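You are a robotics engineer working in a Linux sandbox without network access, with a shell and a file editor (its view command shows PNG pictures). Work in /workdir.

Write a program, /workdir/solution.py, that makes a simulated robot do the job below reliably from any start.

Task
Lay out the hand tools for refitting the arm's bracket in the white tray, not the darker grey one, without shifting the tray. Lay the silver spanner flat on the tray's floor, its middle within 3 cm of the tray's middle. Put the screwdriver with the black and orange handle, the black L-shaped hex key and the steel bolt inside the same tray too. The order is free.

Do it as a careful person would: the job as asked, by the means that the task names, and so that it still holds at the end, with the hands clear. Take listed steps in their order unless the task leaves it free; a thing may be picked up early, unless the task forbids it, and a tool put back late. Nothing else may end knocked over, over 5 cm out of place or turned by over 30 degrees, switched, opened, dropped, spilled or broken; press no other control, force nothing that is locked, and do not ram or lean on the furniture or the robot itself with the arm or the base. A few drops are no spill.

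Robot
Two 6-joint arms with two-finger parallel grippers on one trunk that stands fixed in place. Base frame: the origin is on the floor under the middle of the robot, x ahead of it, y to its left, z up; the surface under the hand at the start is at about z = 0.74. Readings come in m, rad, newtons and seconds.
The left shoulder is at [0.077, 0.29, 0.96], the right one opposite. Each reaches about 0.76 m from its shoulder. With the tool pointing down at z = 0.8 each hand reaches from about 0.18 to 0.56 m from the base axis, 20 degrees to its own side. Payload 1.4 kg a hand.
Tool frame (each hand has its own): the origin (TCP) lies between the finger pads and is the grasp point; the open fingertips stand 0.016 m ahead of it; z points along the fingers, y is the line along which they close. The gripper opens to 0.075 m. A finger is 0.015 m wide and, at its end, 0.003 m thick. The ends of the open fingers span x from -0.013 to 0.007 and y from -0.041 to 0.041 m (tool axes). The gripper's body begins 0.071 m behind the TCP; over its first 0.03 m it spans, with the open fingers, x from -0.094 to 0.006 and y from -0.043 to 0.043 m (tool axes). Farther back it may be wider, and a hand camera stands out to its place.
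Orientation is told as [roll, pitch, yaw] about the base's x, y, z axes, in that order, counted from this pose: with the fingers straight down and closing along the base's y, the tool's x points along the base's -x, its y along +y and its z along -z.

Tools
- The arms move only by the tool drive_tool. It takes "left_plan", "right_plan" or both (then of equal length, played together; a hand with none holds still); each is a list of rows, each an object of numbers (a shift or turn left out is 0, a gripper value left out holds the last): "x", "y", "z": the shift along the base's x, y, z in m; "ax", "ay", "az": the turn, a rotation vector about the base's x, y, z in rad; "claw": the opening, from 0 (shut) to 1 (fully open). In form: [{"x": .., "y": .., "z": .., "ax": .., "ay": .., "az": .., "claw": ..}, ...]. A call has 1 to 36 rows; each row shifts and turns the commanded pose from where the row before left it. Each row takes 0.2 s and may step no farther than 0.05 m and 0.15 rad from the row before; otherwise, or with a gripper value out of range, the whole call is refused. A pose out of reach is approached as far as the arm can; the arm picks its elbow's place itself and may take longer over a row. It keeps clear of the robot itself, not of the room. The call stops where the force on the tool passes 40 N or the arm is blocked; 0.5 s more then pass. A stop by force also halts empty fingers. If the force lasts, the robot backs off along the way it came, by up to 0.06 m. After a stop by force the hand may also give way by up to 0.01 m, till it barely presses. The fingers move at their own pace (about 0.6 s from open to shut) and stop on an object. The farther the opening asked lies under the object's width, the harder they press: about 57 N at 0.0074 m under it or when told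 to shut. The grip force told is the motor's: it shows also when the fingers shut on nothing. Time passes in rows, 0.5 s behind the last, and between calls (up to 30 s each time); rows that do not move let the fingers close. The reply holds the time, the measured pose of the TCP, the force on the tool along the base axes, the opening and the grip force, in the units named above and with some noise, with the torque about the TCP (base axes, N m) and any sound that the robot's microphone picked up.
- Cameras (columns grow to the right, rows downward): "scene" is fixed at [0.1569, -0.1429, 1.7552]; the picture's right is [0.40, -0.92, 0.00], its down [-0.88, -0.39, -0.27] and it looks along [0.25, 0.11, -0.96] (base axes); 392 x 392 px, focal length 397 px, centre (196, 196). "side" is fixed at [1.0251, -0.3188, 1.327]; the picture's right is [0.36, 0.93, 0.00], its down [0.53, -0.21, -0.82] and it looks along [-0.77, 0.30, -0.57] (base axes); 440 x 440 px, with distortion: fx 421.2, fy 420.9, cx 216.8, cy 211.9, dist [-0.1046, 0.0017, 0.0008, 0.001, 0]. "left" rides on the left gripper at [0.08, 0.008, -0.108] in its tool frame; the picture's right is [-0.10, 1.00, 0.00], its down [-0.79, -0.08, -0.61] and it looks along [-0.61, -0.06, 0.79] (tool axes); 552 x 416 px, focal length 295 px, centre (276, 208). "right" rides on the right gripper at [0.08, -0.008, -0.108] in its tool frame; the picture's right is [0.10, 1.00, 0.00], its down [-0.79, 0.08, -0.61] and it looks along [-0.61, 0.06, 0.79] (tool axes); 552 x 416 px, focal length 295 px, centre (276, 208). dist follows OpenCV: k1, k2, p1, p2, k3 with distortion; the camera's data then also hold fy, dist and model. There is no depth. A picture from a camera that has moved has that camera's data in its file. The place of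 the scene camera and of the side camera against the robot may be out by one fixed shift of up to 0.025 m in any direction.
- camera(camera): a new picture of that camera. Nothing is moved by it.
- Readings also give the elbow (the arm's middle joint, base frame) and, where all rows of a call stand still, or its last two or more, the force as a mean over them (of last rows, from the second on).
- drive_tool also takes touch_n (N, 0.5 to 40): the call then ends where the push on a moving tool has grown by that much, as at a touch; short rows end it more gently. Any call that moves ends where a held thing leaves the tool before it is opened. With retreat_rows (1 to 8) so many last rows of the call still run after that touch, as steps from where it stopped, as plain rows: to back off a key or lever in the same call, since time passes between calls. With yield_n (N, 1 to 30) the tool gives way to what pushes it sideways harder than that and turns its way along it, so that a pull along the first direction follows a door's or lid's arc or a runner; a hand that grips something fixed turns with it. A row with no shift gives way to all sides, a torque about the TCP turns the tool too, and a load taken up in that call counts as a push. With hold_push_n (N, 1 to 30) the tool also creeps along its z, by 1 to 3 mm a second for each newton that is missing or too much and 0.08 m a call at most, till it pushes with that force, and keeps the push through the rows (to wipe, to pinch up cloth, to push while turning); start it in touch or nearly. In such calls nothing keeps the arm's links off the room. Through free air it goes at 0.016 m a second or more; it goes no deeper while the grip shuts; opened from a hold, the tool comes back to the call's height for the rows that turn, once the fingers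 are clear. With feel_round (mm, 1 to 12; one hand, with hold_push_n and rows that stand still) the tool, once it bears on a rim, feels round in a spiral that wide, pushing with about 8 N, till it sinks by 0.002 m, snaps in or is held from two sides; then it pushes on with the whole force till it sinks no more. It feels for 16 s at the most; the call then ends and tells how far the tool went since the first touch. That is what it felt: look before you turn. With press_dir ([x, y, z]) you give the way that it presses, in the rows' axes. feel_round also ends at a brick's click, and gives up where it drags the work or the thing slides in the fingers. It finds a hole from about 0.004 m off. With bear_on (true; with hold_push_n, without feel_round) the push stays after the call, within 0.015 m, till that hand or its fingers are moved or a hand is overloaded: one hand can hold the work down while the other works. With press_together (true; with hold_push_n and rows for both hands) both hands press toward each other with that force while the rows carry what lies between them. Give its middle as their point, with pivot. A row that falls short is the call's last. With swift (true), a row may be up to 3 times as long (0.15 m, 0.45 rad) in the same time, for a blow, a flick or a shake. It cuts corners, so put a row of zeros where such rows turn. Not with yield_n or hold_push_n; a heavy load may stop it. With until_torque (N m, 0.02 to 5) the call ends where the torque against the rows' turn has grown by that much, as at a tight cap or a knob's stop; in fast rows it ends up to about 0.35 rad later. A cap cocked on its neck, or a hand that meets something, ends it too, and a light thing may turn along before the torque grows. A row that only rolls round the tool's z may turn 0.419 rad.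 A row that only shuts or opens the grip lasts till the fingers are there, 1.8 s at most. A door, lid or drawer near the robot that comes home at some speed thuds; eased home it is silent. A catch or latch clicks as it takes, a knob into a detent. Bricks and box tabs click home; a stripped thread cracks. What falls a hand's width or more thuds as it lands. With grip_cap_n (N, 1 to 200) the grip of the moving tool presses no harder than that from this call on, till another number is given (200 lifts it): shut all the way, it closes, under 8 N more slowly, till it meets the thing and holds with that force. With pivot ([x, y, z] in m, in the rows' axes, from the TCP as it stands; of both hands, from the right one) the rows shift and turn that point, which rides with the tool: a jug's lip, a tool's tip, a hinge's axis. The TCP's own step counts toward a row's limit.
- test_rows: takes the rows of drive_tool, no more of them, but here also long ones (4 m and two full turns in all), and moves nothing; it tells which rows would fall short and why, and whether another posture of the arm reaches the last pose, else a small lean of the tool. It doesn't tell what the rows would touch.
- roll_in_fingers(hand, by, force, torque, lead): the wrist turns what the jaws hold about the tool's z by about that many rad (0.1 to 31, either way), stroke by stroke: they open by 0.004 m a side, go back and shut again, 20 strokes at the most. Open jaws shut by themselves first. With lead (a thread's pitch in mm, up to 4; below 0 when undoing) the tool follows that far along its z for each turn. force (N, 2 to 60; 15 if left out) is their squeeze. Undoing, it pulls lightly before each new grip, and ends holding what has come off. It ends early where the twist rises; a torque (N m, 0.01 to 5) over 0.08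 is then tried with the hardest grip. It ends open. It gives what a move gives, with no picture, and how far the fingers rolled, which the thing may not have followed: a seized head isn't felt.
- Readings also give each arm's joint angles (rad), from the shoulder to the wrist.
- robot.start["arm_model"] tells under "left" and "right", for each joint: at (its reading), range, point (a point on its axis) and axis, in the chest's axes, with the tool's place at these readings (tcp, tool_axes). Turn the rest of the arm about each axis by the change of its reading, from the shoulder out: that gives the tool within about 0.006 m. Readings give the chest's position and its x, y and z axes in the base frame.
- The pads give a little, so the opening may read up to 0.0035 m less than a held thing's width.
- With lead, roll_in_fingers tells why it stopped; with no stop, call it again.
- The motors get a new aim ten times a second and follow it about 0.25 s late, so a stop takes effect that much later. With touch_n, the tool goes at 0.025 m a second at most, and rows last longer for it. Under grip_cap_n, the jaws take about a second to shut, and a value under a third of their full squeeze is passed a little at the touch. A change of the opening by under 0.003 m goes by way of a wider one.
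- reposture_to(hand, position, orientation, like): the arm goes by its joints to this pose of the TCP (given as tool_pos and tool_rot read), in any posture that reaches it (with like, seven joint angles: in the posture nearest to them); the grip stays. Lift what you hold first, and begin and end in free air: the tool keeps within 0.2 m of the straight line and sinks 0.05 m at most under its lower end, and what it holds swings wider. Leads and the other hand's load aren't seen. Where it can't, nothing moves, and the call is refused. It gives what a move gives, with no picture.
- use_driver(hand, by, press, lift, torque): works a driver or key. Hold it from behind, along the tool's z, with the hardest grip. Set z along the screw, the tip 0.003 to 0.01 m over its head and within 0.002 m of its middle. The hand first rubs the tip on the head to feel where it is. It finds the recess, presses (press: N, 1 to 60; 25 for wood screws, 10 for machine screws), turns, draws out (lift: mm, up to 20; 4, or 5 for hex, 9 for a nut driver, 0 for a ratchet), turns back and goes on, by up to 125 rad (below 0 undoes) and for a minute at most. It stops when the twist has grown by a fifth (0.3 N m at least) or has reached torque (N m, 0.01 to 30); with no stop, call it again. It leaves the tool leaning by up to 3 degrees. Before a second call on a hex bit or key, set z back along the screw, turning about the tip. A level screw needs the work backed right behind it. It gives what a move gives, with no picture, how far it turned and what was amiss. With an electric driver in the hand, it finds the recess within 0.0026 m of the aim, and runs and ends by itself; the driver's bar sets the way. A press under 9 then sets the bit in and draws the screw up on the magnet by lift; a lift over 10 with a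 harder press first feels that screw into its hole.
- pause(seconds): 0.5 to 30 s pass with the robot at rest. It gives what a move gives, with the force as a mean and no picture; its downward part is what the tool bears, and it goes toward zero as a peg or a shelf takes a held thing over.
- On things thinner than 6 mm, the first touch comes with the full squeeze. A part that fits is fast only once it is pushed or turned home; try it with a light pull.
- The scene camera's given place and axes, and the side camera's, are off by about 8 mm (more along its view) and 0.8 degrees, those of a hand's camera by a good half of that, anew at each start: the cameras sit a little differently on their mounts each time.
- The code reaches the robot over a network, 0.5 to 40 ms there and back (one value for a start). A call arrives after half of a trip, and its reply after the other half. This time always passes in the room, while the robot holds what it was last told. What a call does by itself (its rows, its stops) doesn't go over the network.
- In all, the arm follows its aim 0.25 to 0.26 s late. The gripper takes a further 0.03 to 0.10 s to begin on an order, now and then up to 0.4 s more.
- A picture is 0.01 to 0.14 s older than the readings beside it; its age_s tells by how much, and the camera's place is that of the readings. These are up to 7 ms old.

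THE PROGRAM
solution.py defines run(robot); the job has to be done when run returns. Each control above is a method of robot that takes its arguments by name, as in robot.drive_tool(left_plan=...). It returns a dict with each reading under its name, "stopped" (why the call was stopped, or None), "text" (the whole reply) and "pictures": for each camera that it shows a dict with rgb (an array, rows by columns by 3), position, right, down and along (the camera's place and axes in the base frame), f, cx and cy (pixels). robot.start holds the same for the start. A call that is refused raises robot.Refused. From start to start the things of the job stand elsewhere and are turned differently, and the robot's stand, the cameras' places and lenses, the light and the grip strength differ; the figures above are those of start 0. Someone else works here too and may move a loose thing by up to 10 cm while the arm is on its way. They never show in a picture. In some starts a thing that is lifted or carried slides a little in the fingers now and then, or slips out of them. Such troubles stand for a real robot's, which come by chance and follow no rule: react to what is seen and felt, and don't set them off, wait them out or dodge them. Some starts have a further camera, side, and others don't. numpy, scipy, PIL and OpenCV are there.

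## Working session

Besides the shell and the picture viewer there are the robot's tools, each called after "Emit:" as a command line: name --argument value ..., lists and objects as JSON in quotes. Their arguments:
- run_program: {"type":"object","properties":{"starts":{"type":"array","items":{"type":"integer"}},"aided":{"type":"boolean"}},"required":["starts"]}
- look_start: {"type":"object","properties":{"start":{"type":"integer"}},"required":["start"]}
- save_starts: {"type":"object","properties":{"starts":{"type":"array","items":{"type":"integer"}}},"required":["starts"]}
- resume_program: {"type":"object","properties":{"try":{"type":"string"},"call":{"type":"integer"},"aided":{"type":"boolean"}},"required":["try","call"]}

Start 0 reads:
time_s: 0.0
left_tool_pos: [0.3086, 0.1236, 0.9667]
left_tool_rot: [-0.008, 0.002, -0.005]
left_ft_force: [0.0, -0.7, -0.2]
left_torque: [-0.02, 0.0, 0.02]
left_opening: 0.075
left_gripper_force: 0.1
left_joint angles: [0.539, 0.264, 0.0, 1.578, 1.297, 1.564, 0.534]
left_elbow: [0.1344, 0.256, 1.2146]
right_tool_pos: [0.3019, -0.1355, 0.9661]
right_tool_rot: [-0.002, 0.014, 0.004]
right_ft_force: [0.0, 0.7, -0.7]
right_torque: [0.02, 0.02, 0.01]
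right_opening: 0.0749
right_gripper_force: 0.2
right_joint angles: [0.52, 0.234, 0.0, 1.621, 1.3, 1.566, 0.517]
right_elbow: [0.1317, -0.2596, 1.2188]
chest position: [-0.0001, 0.0, 0.9601]
chest axes: [[1.0, -0.0002, 0.0], [0.0002, 1.0, 0.0], [0.0, 0.0, 1.0]]
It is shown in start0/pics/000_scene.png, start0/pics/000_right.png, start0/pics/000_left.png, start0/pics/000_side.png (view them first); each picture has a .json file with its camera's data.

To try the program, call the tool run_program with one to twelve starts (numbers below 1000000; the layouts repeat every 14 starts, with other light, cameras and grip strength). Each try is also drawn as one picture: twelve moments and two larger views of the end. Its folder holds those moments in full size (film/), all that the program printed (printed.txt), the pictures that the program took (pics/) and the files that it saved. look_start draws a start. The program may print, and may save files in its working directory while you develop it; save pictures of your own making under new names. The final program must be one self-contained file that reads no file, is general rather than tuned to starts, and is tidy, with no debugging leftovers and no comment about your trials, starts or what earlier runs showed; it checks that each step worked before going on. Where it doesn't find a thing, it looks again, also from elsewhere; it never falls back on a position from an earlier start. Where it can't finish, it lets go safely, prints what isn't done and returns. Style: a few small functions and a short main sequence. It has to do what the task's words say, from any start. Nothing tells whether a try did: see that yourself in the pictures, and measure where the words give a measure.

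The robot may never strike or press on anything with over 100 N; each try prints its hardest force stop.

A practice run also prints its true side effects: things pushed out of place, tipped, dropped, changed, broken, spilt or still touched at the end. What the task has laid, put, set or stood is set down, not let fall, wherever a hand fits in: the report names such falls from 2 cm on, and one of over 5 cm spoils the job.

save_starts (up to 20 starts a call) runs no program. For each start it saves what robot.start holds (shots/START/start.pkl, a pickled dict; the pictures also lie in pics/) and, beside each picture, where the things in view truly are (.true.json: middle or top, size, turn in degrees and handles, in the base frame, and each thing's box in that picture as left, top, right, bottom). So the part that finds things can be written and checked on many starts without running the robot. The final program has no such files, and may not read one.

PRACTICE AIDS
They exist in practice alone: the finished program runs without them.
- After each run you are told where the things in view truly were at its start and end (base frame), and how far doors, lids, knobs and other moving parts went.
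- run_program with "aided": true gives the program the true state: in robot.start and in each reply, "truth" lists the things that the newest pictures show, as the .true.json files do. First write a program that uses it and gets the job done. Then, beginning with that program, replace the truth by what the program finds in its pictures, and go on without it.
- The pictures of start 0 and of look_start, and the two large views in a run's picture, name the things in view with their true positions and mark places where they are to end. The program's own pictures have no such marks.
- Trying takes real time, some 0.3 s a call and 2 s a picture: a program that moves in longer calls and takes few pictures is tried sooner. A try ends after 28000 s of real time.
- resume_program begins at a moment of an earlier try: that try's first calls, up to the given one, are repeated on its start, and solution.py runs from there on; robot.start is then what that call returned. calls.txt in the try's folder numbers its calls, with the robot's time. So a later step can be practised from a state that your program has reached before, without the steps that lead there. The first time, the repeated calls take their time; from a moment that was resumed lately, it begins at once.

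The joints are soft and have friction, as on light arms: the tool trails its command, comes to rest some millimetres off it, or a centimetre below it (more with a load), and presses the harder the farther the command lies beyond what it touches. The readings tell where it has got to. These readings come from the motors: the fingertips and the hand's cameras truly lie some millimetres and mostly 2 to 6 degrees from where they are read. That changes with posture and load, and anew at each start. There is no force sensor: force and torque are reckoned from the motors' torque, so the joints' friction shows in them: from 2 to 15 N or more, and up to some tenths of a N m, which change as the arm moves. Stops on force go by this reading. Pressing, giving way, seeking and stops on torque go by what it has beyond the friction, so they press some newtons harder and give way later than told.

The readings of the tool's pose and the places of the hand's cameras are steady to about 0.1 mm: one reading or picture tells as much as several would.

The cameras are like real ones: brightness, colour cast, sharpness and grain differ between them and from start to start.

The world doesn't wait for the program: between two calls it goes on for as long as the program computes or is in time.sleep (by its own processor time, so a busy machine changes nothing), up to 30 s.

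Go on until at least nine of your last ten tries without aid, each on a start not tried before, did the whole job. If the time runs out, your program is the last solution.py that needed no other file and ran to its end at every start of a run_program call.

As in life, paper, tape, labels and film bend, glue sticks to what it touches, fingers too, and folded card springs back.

```bash
cd /workdir; ls -laR . | head -50; cat start0/pics/*.json; python3 -c "import numpy, scipy, cv2, PIL; print(numpy.__version__, scipy.__version__, cv2.__version__, PIL.__version__)"; nproc; free -g; pip list 2>/dev/null
```

```text
.:
total 16
drwxr-xr-x  4 agent agent 4096 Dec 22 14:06 .
drwxr-xr-x 22 root  root  4096 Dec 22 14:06 ..
drwxr-xr-x  2 agent agent 4096 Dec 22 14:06 pics
drwxr-xr-x  3 agent agent 4096 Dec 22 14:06 start0

./pics:
total 8
drwxr-xr-x 2 agent agent 4096 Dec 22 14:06 .
drwxr-xr-x 4 agent agent 4096 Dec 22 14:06 ..

./start0:
total 12
drwxr-xr-x 3 agent agent 4096 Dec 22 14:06 .
drwxr-xr-x 4 agent agent 4096 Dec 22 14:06 ..
drwxr-xr-x 2 agent agent 4096 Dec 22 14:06 pics

./start0/pics:
total 1280
drwxr-xr-x 2 agent agent   4096 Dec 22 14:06 .
drwxr-xr-x 3 agent agent   4096 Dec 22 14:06 ..
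-rw-r--r-- 1 agent agent    198 Jan  1  1970 000_left.json
-rw-r--r-- 1 agent agent 313014 Jan  1  1970 000_left.png
-rw-r--r-- 1 agent agent    198 Jan  1  1970 000_right.json
-rw-r--r-- 1 agent agent 336247 Jan  1  1970 000_right.png
-rw-r--r-- 1 agent agent    196 Jan  1  1970 000_scene.json
-rw-r--r-- 1 agent agent 307601 Jan  1  1970 000_scene.png
-rw-r--r-- 1 agent agent    273 Jan  1  1970 000_side.json
-rw-r--r-- 1 agent agent 317931 Jan  1  1970 000_side.png
{"position": [0.2295, 0.1334, 1.075], "right": [0.1025, 0.9947, -0.0099], "down": [0.7867, -0.075, 0.6128], "along": [0.6088, -0.0706, -0.7902], "f": 294.8, "cx": 276.0, "cy": 208.0, "age_s": 0.106}{"position": [0.2231, -0.143, 1.0745], "right": [-0.1008, 0.9949, -0.0021], "down": [0.7941, 0.0818, 0.6023], "along": [0.5993, 0.059, -0.7983], "f": 294.8, "cx": 276.0, "cy": 208.0, "age_s": 0.087}{"position": [0.1569, -0.1429, 1.7552], "right": [0.4036, -0.915, 0.0], "down": [-0.8811, -0.3886, -0.2695], "along": [0.2466, 0.1088, -0.963], "f": 397.3, "cx": 196.0, "cy": 196.0, "age_s": 0.08}{"position": [1.0251, -0.3188, 1.327], "right": [0.3597, 0.9331, 0.0], "down": [0.5331, -0.2055, -0.8207], "along": [-0.7658, 0.2952, -0.5713], "f": 421.2, "cx": 216.8, "cy": 211.9, "fy": 420.9, "dist": [-0.1046, 0.0017, 0.0008, 0.001, 0], "model": "radial", "age_s": 0.09}2.3.5 1.16.1 4.12.0 12.3.0
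2
               total        used        free      shared  buff/cache   available
Mem:               3           0           3           0           0           3
Swap:              0           0           0
```

View /workdir/start0/pics/000_scene.png

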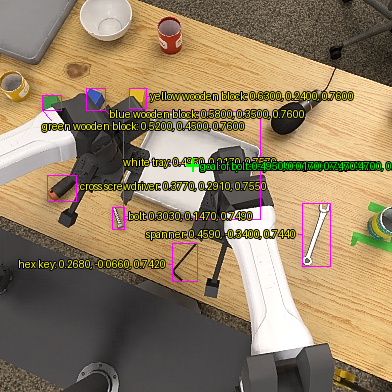

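View /workdir/start0/pics/000_right.png

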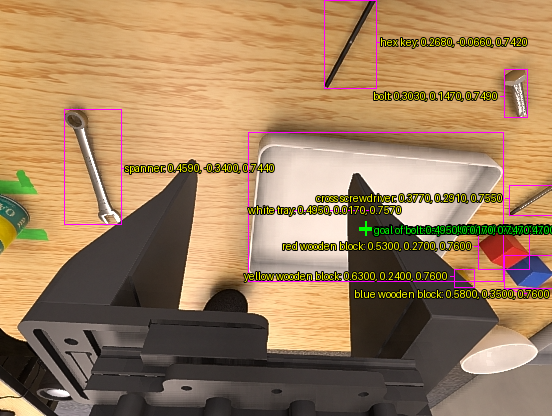

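View /workdir/start0/pics/000_left.png

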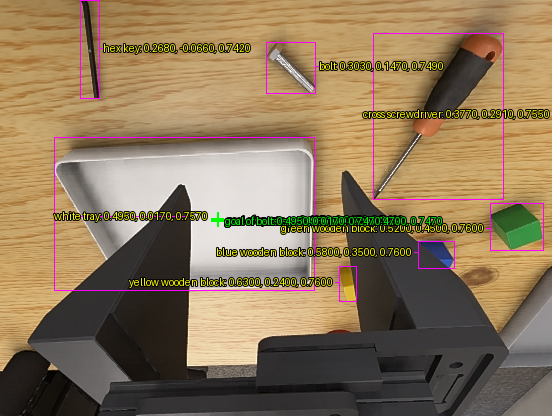

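View /workdir/start0/pics/000_side.png

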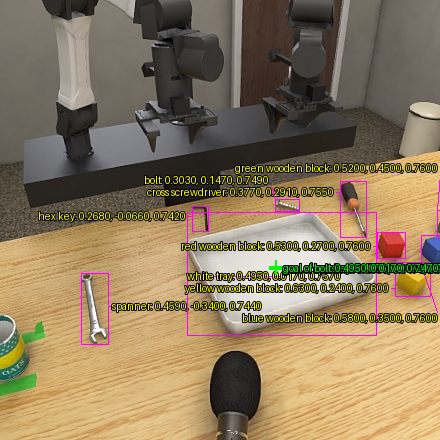

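Emit:
save_starts --starts '[0,1,2,3,4,5,6,7,8,9,10,11,12,13,14,15,16,17,18,19]'

```text
shots/0: start.pkl, pics/000_scene.true.json, pics/000_right.true.json, pics/000_left.true.json, pics/000_side.true.json
shots/1: start.pkl, pics/000_scene.true.json, pics/000_right.true.json, pics/000_left.true.json, pics/000_side.true.json
shots/2: start.pkl, pics/000_scene.true.json, pics/000_right.true.json, pics/000_left.true.json, pics/000_side.true.json
shots/3: start.pkl, pics/000_scene.true.json, pics/000_right.true.json, pics/000_left.true.json, pics/000_side.true.json
shots/4: start.pkl, pics/000_scene.true.json, pics/000_right.true.json, pics/000_left.true.json, pics/000_side.true.json
shots/5: start.pkl, pics/000_scene.true.json, pics/000_right.true.json, pics/000_left.true.json, pics/000_side.true.json
shots/6: start.pkl, pics/000_scene.true.json, pics/000_right.true.json, pics/000_left.true.json, pics/000_side.true.json
shots/7: start.pkl, pics/000_scene.true.json, pics/000_right.true.json, pics/000_left.true.json, pics/000_side.true.json
shots/8: start.pkl, pics/000_scene.true.json, pics/000_right.true.json, pics/000_left.true.json, pics/000_side.true.json
shots/9: start.pkl, pics/000_scene.true.json, pics/000_right.true.json, pics/000_left.true.json, pics/000_side.true.json
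shots/10: start.pkl, pics/000_scene.true.json, pics/000_right.true.json, pics/000_left.true.json, pics/000_side.true.json
shots/11: start.pkl, pics/000_scene.true.json, pics/000_right.true.json, pics/000_left.true.json, pics/000_side.true.json
shots/12: start.pkl, pics/000_scene.true.json, pics/000_right.true.json, pics/000_left.true.json, pics/000_side.true.json
shots/13: start.pkl, pics/000_scene.true.json, pics/000_right.true.json, pics/000_left.true.json, pics/000_side.true.json
shots/14: start.pkl, pics/000_scene.true.json, pics/000_right.true.json, pics/000_left.true.json, pics/000_side.true.json
shots/15: start.pkl, pics/000_scene.true.json, pics/000_right.true.json, pics/000_left.true.json, pics/000_side.true.json
shots/16: start.pkl, pics/000_scene.true.json, pics/000_right.true.json, pics/000_left.true.json, pics/000_side.true.json
shots/17: start.pkl, pics/000_scene.true.json, pics/000_right.true.json, pics/000_left.true.json, pics/000_side.true.json
shots/18: start.pkl, pics/000_scene.true.json, pics/000_right.true.json, pics/000_left.true.json, pics/000_side.true.json
shots/19: start.pkl, pics/000_scene.true.json, pics/000_right.true.json, pics/000_left.true.json, pics/000_side.true.json
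```

```bash
cd /workdir; ls -R shots/0; cat shots/0/pics/000_scene.true.json; echo; python3 -c "
import pickle, pprint
d=pickle.load(open('shots/0/start.pkl','rb'))
for k,v in d.items():
    if k=='pictures':
        for c,p in v.items(): print(c,{kk:(vv if kk!='rgb' else vv.shape) for kk,vv in p.items()})
    else: print(k); pprint.pprint(v)
"
```

```text
shots/0:
pics
start.pkl

shots/0/pics:
000_left.json
000_left.png
000_left.true.json
000_right.json
000_right.png
000_right.true.json
000_scene.json
000_scene.png
000_scene.true.json
000_side.json
000_side.png
000_side.true.json
{"time_s": 0.0, "things": [{"name": "spanner", "centre": [0.459, -0.34, 0.744], "size": [0.174, 0.03, 0.009], "yaw": 0.0, "tilt": 1, "foot_top_z": [0.738, 0.749], "handles": [[0.46, -0.341, 0.744]], "box": [302, 203, 330, 266]}, {"name": "white tray", "top": [0.495, 0.017, 0.743], "size": [0.27, 0.21], "yaw": 90.0}, {"name": "cross screwdriver", "centre": [0.377, 0.291, 0.755], "size": [0.204, 0.034, 0.031], "yaw": -22.0, "tilt": 0, "foot_top_z": [0.74, 0.771], "handles": [[0.325, 0.312, 0.755]], "box": [47, 175, 76, 201]}, {"name": "white tray", "centre": [0.495, 0.017, 0.757], "size": [0.3, 0.24, 0.035], "yaw": 90.0, "tilt": 0, "foot_top_z": [0.74, 0.775], "box": [123, 111, 260, 219]}, {"name": "hex key", "centre": [0.268, -0.066, 0.742], "size": [0.095, 0.036, 0.005], "yaw": 162.0, "tilt": 0, "foot_top_z": [0.74, 0.745], "handles": [[0.282, -0.055, 0.742]], "box": [172, 243, 197, 281]}, {"name": "bolt", "centre": [0.303, 0.147, 0.749], "size": [0.058, 0.02, 0.017], "yaw": 44.0, "tilt": 0, "foot_top_z": [0.74, 0.757], "box": [112, 207, 124, 229]}, {"name": "red wooden block", "centre": [0.53, 0.27, 0.76], "size": [0.04, 0.04, 0.04], "yaw": -110.0, "tilt": 0, "foot_top_z": [0.74, 0.78]}, {"name":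 "yellow wooden block", "centre": [0.63, 0.24, 0.76], "size": [0.04, 0.04, 0.04], "yaw": -76.0, "tilt": 0, "foot_top_z": [0.74, 0.78], "box": [129, 88, 146, 108]}, {"name": "blue wooden block", "centre": [0.58, 0.35, 0.76], "size": [0.04, 0.04, 0.04], "yaw": -93.0, "tilt": 0, "foot_top_z": [0.74, 0.78], "box": [86, 88, 105, 110]}, {"name": "green wooden block", "centre": [0.52, 0.45, 0.76], "size": [0.04, 0.04, 0.04], "yaw": -59.0, "tilt": 0, "foot_top_z": [0.74, 0.78], "box": [42, 95, 61, 110]}]}
stopped
None
text
('time_s: 0.0\n'
 'left_tool_pos: [0.3086, 0.1236, 0.9667]\n'
 'left_tool_rot: [-0.008, 0.002, -0.005]\n'
 'left_ft_force: [0.0, -0.7, -0.2]\n'
 'left_torque: [-0.02, 0.0, 0.02]\n'
 'left_opening: 0.075\n'
 'left_gripper_force: 0.1\n'
 'left_joint angles: [0.539, 0.264, 0.0, 1.578, 1.297, 1.564, 0.534]\n'
 'left_elbow: [0.1344, 0.256, 1.2146]\n'
 'right_tool_pos: [0.3019, -0.1355, 0.9661]\n'
 'right_tool_rot: [-0.002, 0.014, 0.004]\n'
 'right_ft_force: [0.0, 0.7, -0.7]\n'
 'right_torque: [0.02, 0.02, 0.01]\n'
 'right_opening: 0.0749\n'
 'right_gripper_force: 0.2\n'
 'right_joint angles: [0.52, 0.234, 0.0, 1.621, 1.3, 1.566, 0.517]\n'
 'right_elbow: [0.1317, -0.2596, 1.2188]\n'
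 'chest position: [-0.0001, 0.0, 0.9601]\n'
 'chest axes: [[1.0, -0.0002, 0.0], [0.0002, 1.0, 0.0], [0.0, 0.0, 1.0]]')
time_s
0.0
left_tool_pos
[0.3086, 0.1236, 0.9667]
left_tool_rot
[-0.008, 0.002, -0.005]
left_ft_force
[0.0, -0.7, -0.2]
left_torque
[-0.02, 0.0, 0.02]
left_opening
0.075
left_gripper_force
0.1
left_joint angles
[0.539, 0.264, 0.0, 1.578, 1.297, 1.564, 0.534]
left_elbow
[0.1344, 0.256, 1.2146]
right_tool_pos
[0.3019, -0.1355, 0.9661]
right_tool_rot
[-0.002, 0.014, 0.004]
right_ft_force
[0.0, 0.7, -0.7]
right_torque
[0.02, 0.02, 0.01]
right_opening
0.0749
right_gripper_force
0.2
right_joint angles
[0.52, 0.234, 0.0, 1.621, 1.3, 1.566, 0.517]
right_elbow
[0.1317, -0.2596, 1.2188]
chest position
[-0.0001, 0.0, 0.9601]
chest axes
[[1.0, -0.0002, 0.0], [0.0002, 1.0, 0.0], [0.0, 0.0, 1.0]]
scene {'position': array([ 0.1569, -0.1429,  1.7552]), 'right': array([ 0.4036, -0.915 ,  0.    ]), 'down': array([-0.8811, -0.3886, -0.2695]), 'along': array([ 0.2466,  0.1088, -0.963 ]), 'f': 397.3, 'cx': 196.0, 'cy': 196.0, 'age_s': 0.08, 'rgb': (392, 392, 3)}
right {'position': array([ 0.2231, -0.143 ,  1.0745]), 'right': array([-0.1008,  0.9949, -0.0021]), 'down': array([0.7941, 0.0818, 0.6023]), 'along': array([ 0.5993,  0.059 , -0.7983]), 'f': 294.8, 'cx': 276.0, 'cy': 208.0, 'age_s': 0.087, 'rgb': (416, 552, 3)}
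left {'position': array([0.2295, 0.1334, 1.075 ]), 'right': array([ 0.1025,  0.9947, -0.0099]), 'down': array([ 0.7867, -0.075 ,  0.6128]), 'along': array([ 0.6088, -0.0706, -0.7902]), 'f': 294.8, 'cx': 276.0, 'cy': 208.0, 'age_s': 0.106, 'rgb': (416, 552, 3)}
side {'position': array([ 1.0251, -0.3188,  1.327 ]), 'right': array([0.3597, 0.9331, 0.    ]), 'down': array([ 0.5331, -0.2055, -0.8207]), 'along': array([-0.7658,  0.2952, -0.5713]), 'f': 421.2, 'cx': 216.8, 'cy': 211.9, 'fy': 420.9, 'dist': array([-0.1046,  0.0017,  0.0008,  0.001 ,  0.    ]), 'model': 'radial', 'age_s': 0.09, 'rgb': (440, 440, 3)}
arm_model
{'left': {'at': [0.53931, 0.26407, 0.0, 1.57813, 1.29643, 1.56329, 0.53459],
          'axis': [[0.0, 0.0, -1.0],
                   [0.5136, 0.858, 0.0],
                   [0.0, 0.0, 0.0],
                   [0.5136, 0.858, 0.0],
                   [0.5136, 0.858, 0.0],
                   [0.858, -0.5136, 0.0029],
                   [0.0014, 0.008, 1.0]],
          'point': [[0.06, 0.3, -0.0409],
                    [0.0771, 0.2897, 0.0],
                    [0.0771, 0.2897, 0.0],
                    [0.1363, 0.2543, 0.2549],
                    [0.3526, 0.1248, 0.247],
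                    [0.3867, 0.1045, 0.1731],
                    [0.3527, 0.1245, 0.1377]],
          'range': [[-2.58309, 3.01942],
                    [-1.53589, 2.05949],
                    [0.0, 0.0],
                    [0.03491, 3.05433],
                    [-1.53589, 1.53589],
                    [0.03491, 3.10669],
                    [-2.05949, 2.05949]],
          'slides': [False, False, False, False, False, False, False],
          'tcp': [0.3086, 0.1236, 0.0067],
          'tool_axes': [[-1.0, 0.0048, 0.0013],
                        [0.0048, 1.0, -0.008],
                        [-0.0014, -0.008, -1.0]]},
 'right': {'at': [0.52063, 0.23318, 0.0, 1.62141, 1.2994, 1.56556, 0.51714],
           'axis': [[0.0, 0.0, 1.0],
                    [-0.4974, 0.8675, 0.0],
                    [0.0, 0.0, 0.0],
                    [-0.4974, 0.8675, 0.0],
                    [-0.4974, 0.8675, 0.0],
                    [-0.8674, -0.4974, 0.0123],
                    [-0.0133, -0.0016, -0.9999]],
           'point': [[0.06, -0.3, -0.0409],
                     [0.0773, -0.29, 0.0],
                     [0.0773, -0.29, 0.0],
                     [0.1303, -0.2597, 0.2569],
                     [0.3489, -0.1343, 0.2459],
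                     [0.3824, -0.1152, 0.1714],
                     [0.3476, -0.1349, 0.1366]],
           'range': [[-2.58309, 3.01942],
                     [-1.53589, 2.05949],
                     [0.0, 0.0],
                     [0.03491, 3.05433],
                     [-1.53589, 1.53589],
                     [0.03491, 3.10669],
                     [-2.05949, 2.05949]],
           'slides': [False, False, False, False, False, False, False],
           'tcp': [0.3019, -0.1352, 0.0062],
           'tool_axes': [[-0.9999, -0.0035, 0.0133],
                         [-0.0035, 1.0, -0.0016],
                         [-0.0133, -0.0016, -0.9999]]}}
```

```bash
cd /workdir; mkdir -p dev; cat > dev/mont.py <<'E'
import pickle, numpy as np, cv2, json, sys
def load(s): return pickle.load(open(f'/workdir/shots/{s}/start.pkl','rb'))
if __name__=='__main__':
    cam=sys.argv[1]; out=sys.argv[2]; ncol=int(sys.argv[3]); sc=float(sys.argv[4]); ss=[int(a) for a in sys.argv[5:]]
    ims=[]
    for s in ss:
        d=load(s)
        if cam not in d['pictures']: continue
        im=d['pictures'][cam]['rgb'][:,:,::-1].copy()
        im=cv2.resize(im,None,fx=sc,fy=sc,interpolation=cv2.INTER_CUBIC)
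        cv2.putText(im,str(s),(5,20),0,0.7,(0,255,255),2)
        ims.append(im)
    H=max(i.shape[0] for i in ims);W=max(i.shape[1] for i in ims)
    nr=(len(ims)+ncol-1)//ncol
    M=np.zeros((nr*H,ncol*W,3),np.uint8)
    for k,i in enumerate(ims): M[k//ncol*H:k//ncol*H+i.shape[0],k%ncol*W:k%ncol*W+i.shape[1]]=i
    cv2.imwrite(out,M)
E
python3 dev/mont.py scene dev/m1.png 3 1.5 0 1 2 3 4 5;python3 dev/mont.py scene dev/m2.png 3 1.5 6 7 8 9 10 11; python3 dev/mont.py scene dev/m3.png 3 1.5 12 13 14 15 16 17
python3 - <<'E'
import json,glob,pickle
for s in range(20):
    d=pickle.load(open(f'/workdir/shots/{s}/start.pkl','rb'))
    th={}
    for f in glob.glob(f'/workdir/shots/{s}/pics/*.true.json'):
        for t in json.load(open(f))['things']:
            if 'centre' in t: th[t['name']]=t
    print('==',s,d['left_tool_pos'],d['right_tool_pos'],d['chest position'],{c:(p['rgb'].shape,p['f'],p['position'].round(2).tolist()) for c,p in d['pictures'].items() if c in('scene','side')}, d['pictures']['left']['f'])
    for n,t in sorted(th.items()): print('   ',n,t['centre'],t['size'],t['yaw'],t['tilt'],t['foot_top_z'],t.get('handles'))
E
```

```text
== 0 [0.3086, 0.1236, 0.9667] [0.3019, -0.1355, 0.9661] [-0.0001, 0.0, 0.9601] {'scene': ((392, 392, 3), 397.3, [0.16, -0.14, 1.76]), 'side': ((440, 440, 3), 421.2, [1.03, -0.32, 1.33])} 294.8
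    blue wooden block [0.58, 0.35, 0.76] [0.04, 0.04, 0.04] -93.0 0 [0.74, 0.78] None
    bolt [0.303, 0.147, 0.749] [0.058, 0.02, 0.017] 44.0 0 [0.74, 0.757] None
    cross screwdriver [0.377, 0.291, 0.755] [0.204, 0.034, 0.031] -22.0 0 [0.74, 0.771] [[0.325, 0.312, 0.755]]
    green wooden block [0.52, 0.45, 0.76] [0.04, 0.04, 0.04] -59.0 0 [0.74, 0.78] None
    hex key [0.268, -0.066, 0.742] [0.095, 0.036, 0.005] 162.0 0 [0.74, 0.745] [[0.282, -0.055, 0.742]]
    red wooden block [0.53, 0.27, 0.76] [0.04, 0.04, 0.04] -110.0 0 [0.74, 0.78] None
    spanner [0.459, -0.34, 0.744] [0.174, 0.03, 0.009] 0.0 1 [0.738, 0.749] [[0.46, -0.341, 0.744]]
    white tray [0.495, 0.017, 0.757] [0.3, 0.24, 0.035] 90.0 0 [0.74, 0.775] None
    yellow wooden block [0.63, 0.24, 0.76] [0.04, 0.04, 0.04] -76.0 0 [0.74, 0.78] None
== 1 [0.2655, 0.0668, 0.9671] [0.3295, -0.2165, 0.9926] [0.0001, 0.0001, 0.9599] {'scene': ((392, 392, 3), 523.9, [0.74, -0.21, 1.99]), 'side': ((440, 440, 3), 541.8, [1.27, -0.62, 2.02])} 294.8
    bolt [0.242, 0.013, 0.749] [0.058, 0.02, 0.017] 104.0 0 [0.74, 0.757] None
    cross screwdriver [0.45, 0.157, 0.755] [0.204, 0.034, 0.031] 13.0 0 [0.74, 0.771] [[0.395, 0.144, 0.755]]
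    foam windscreen [0.72, -0.167, 0.777] [0.071, 0.071, 0.094] -26.0 82 [0.735, 0.819] None
    hex key [0.212, -0.123, 0.742] [0.095, 0.036, 0.005] 73.0 0 [0.74, 0.745] [[0.224, -0.136, 0.742]]
    red wooden block [0.53, 0.27, 0.76] [0.04, 0.04, 0.04] -110.0 0 [0.74, 0.78] None
    small cup [0.539, -0.488, 0.78] [0.066, 0.066, 0.081] -110.0 0 [0.74, 0.821] None
    spanner [0.359, -0.29, 0.744] [0.174, 0.03, 0.009] 0.0 1 [0.738, 0.749] [[0.36, -0.291, 0.744]]
    white tray [0.49, -0.072, 0.757] [0.3, 0.24, 0.035] 81.0 0 [0.74, 0.775] None
    yellow wooden block [0.63, 0.24, 0.76] [0.04, 0.04, 0.04] -76.0 0 [0.74, 0.78] None
== 2 [0.3051, 0.1372, 1.0079] [0.3162, -0.1053, 0.9673] [-0.0, 0.0001, 0.9602] {'scene': ((392, 392, 3), 366.7, [0.56, 0.22, 1.72]), 'side': ((440, 440, 3), 407.2, [0.73, -0.39, 1.53])} 294.8
    bolt [0.284, 0.225, 0.749] [0.058, 0.02, 0.017] 71.0 0 [0.74, 0.757] None
    cross screwdriver [0.401, 0.341, 0.755] [0.204, 0.034, 0.031] -156.0 0 [0.74, 0.771] [[0.453, 0.364, 0.755]]
    hex key [0.323, -0.087, 0.742] [0.095, 0.036, 0.005] -66.0 0 [0.74, 0.745] [[0.305, -0.084, 0.742]]
    red wooden block [0.58, 0.32, 0.76] [0.04, 0.04, 0.04] -110.0 0 [0.74, 0.78] None
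    spanner [0.467, -0.272, 0.744] [0.174, 0.03, 0.009] 0.0 1 [0.738, 0.749] [[0.468, -0.273, 0.744]]
    white tray [0.546, 0.026, 0.757] [0.3, 0.24, 0.035] 82.0 0 [0.74, 0.775] None
== 3 [0.3023, 0.1374, 0.9669] [0.2701, -0.4508, 1.0205] [0.0, -0.0002, 0.96] {'scene': ((392, 392, 3), 321.2, [0.57, -0.03, 1.78]), 'side': ((440, 440, 3), 449.6, [0.85, -0.47, 1.54])} 294.8
    bolt [0.41, 0.211, 0.749] [0.058, 0.02, 0.017] 47.0 0 [0.74, 0.757] None
    cross screwdriver [0.359, 0.309, 0.755] [0.204, 0.034, 0.031] -177.0 0 [0.74, 0.771] [[0.415, 0.312, 0.755]]
    hex key [0.289, -0.135, 0.742] [0.095, 0.036, 0.005] 160.0 0 [0.74, 0.745] [[0.303, -0.124, 0.742]]
    red wooden block [0.58, 0.32, 0.76] [0.04, 0.04, 0.04] -110.0 0 [0.74, 0.78] None
    small cup [0.589, -0.438, 0.78] [0.066, 0.066, 0.081] -110.0 0 [0.74, 0.821] None
    spanner [0.535, -0.213, 0.744] [0.174, 0.03, 0.009] 0.0 1 [0.738, 0.749] [[0.536, -0.214, 0.744]]
    white tray [0.535, -0.021, 0.757] [0.3, 0.24, 0.035] -85.0 0 [0.74, 0.775] NoneTraceback (most recent call last):
  File "<stdin>", line 9, in <module>
KeyError: 'size'
```

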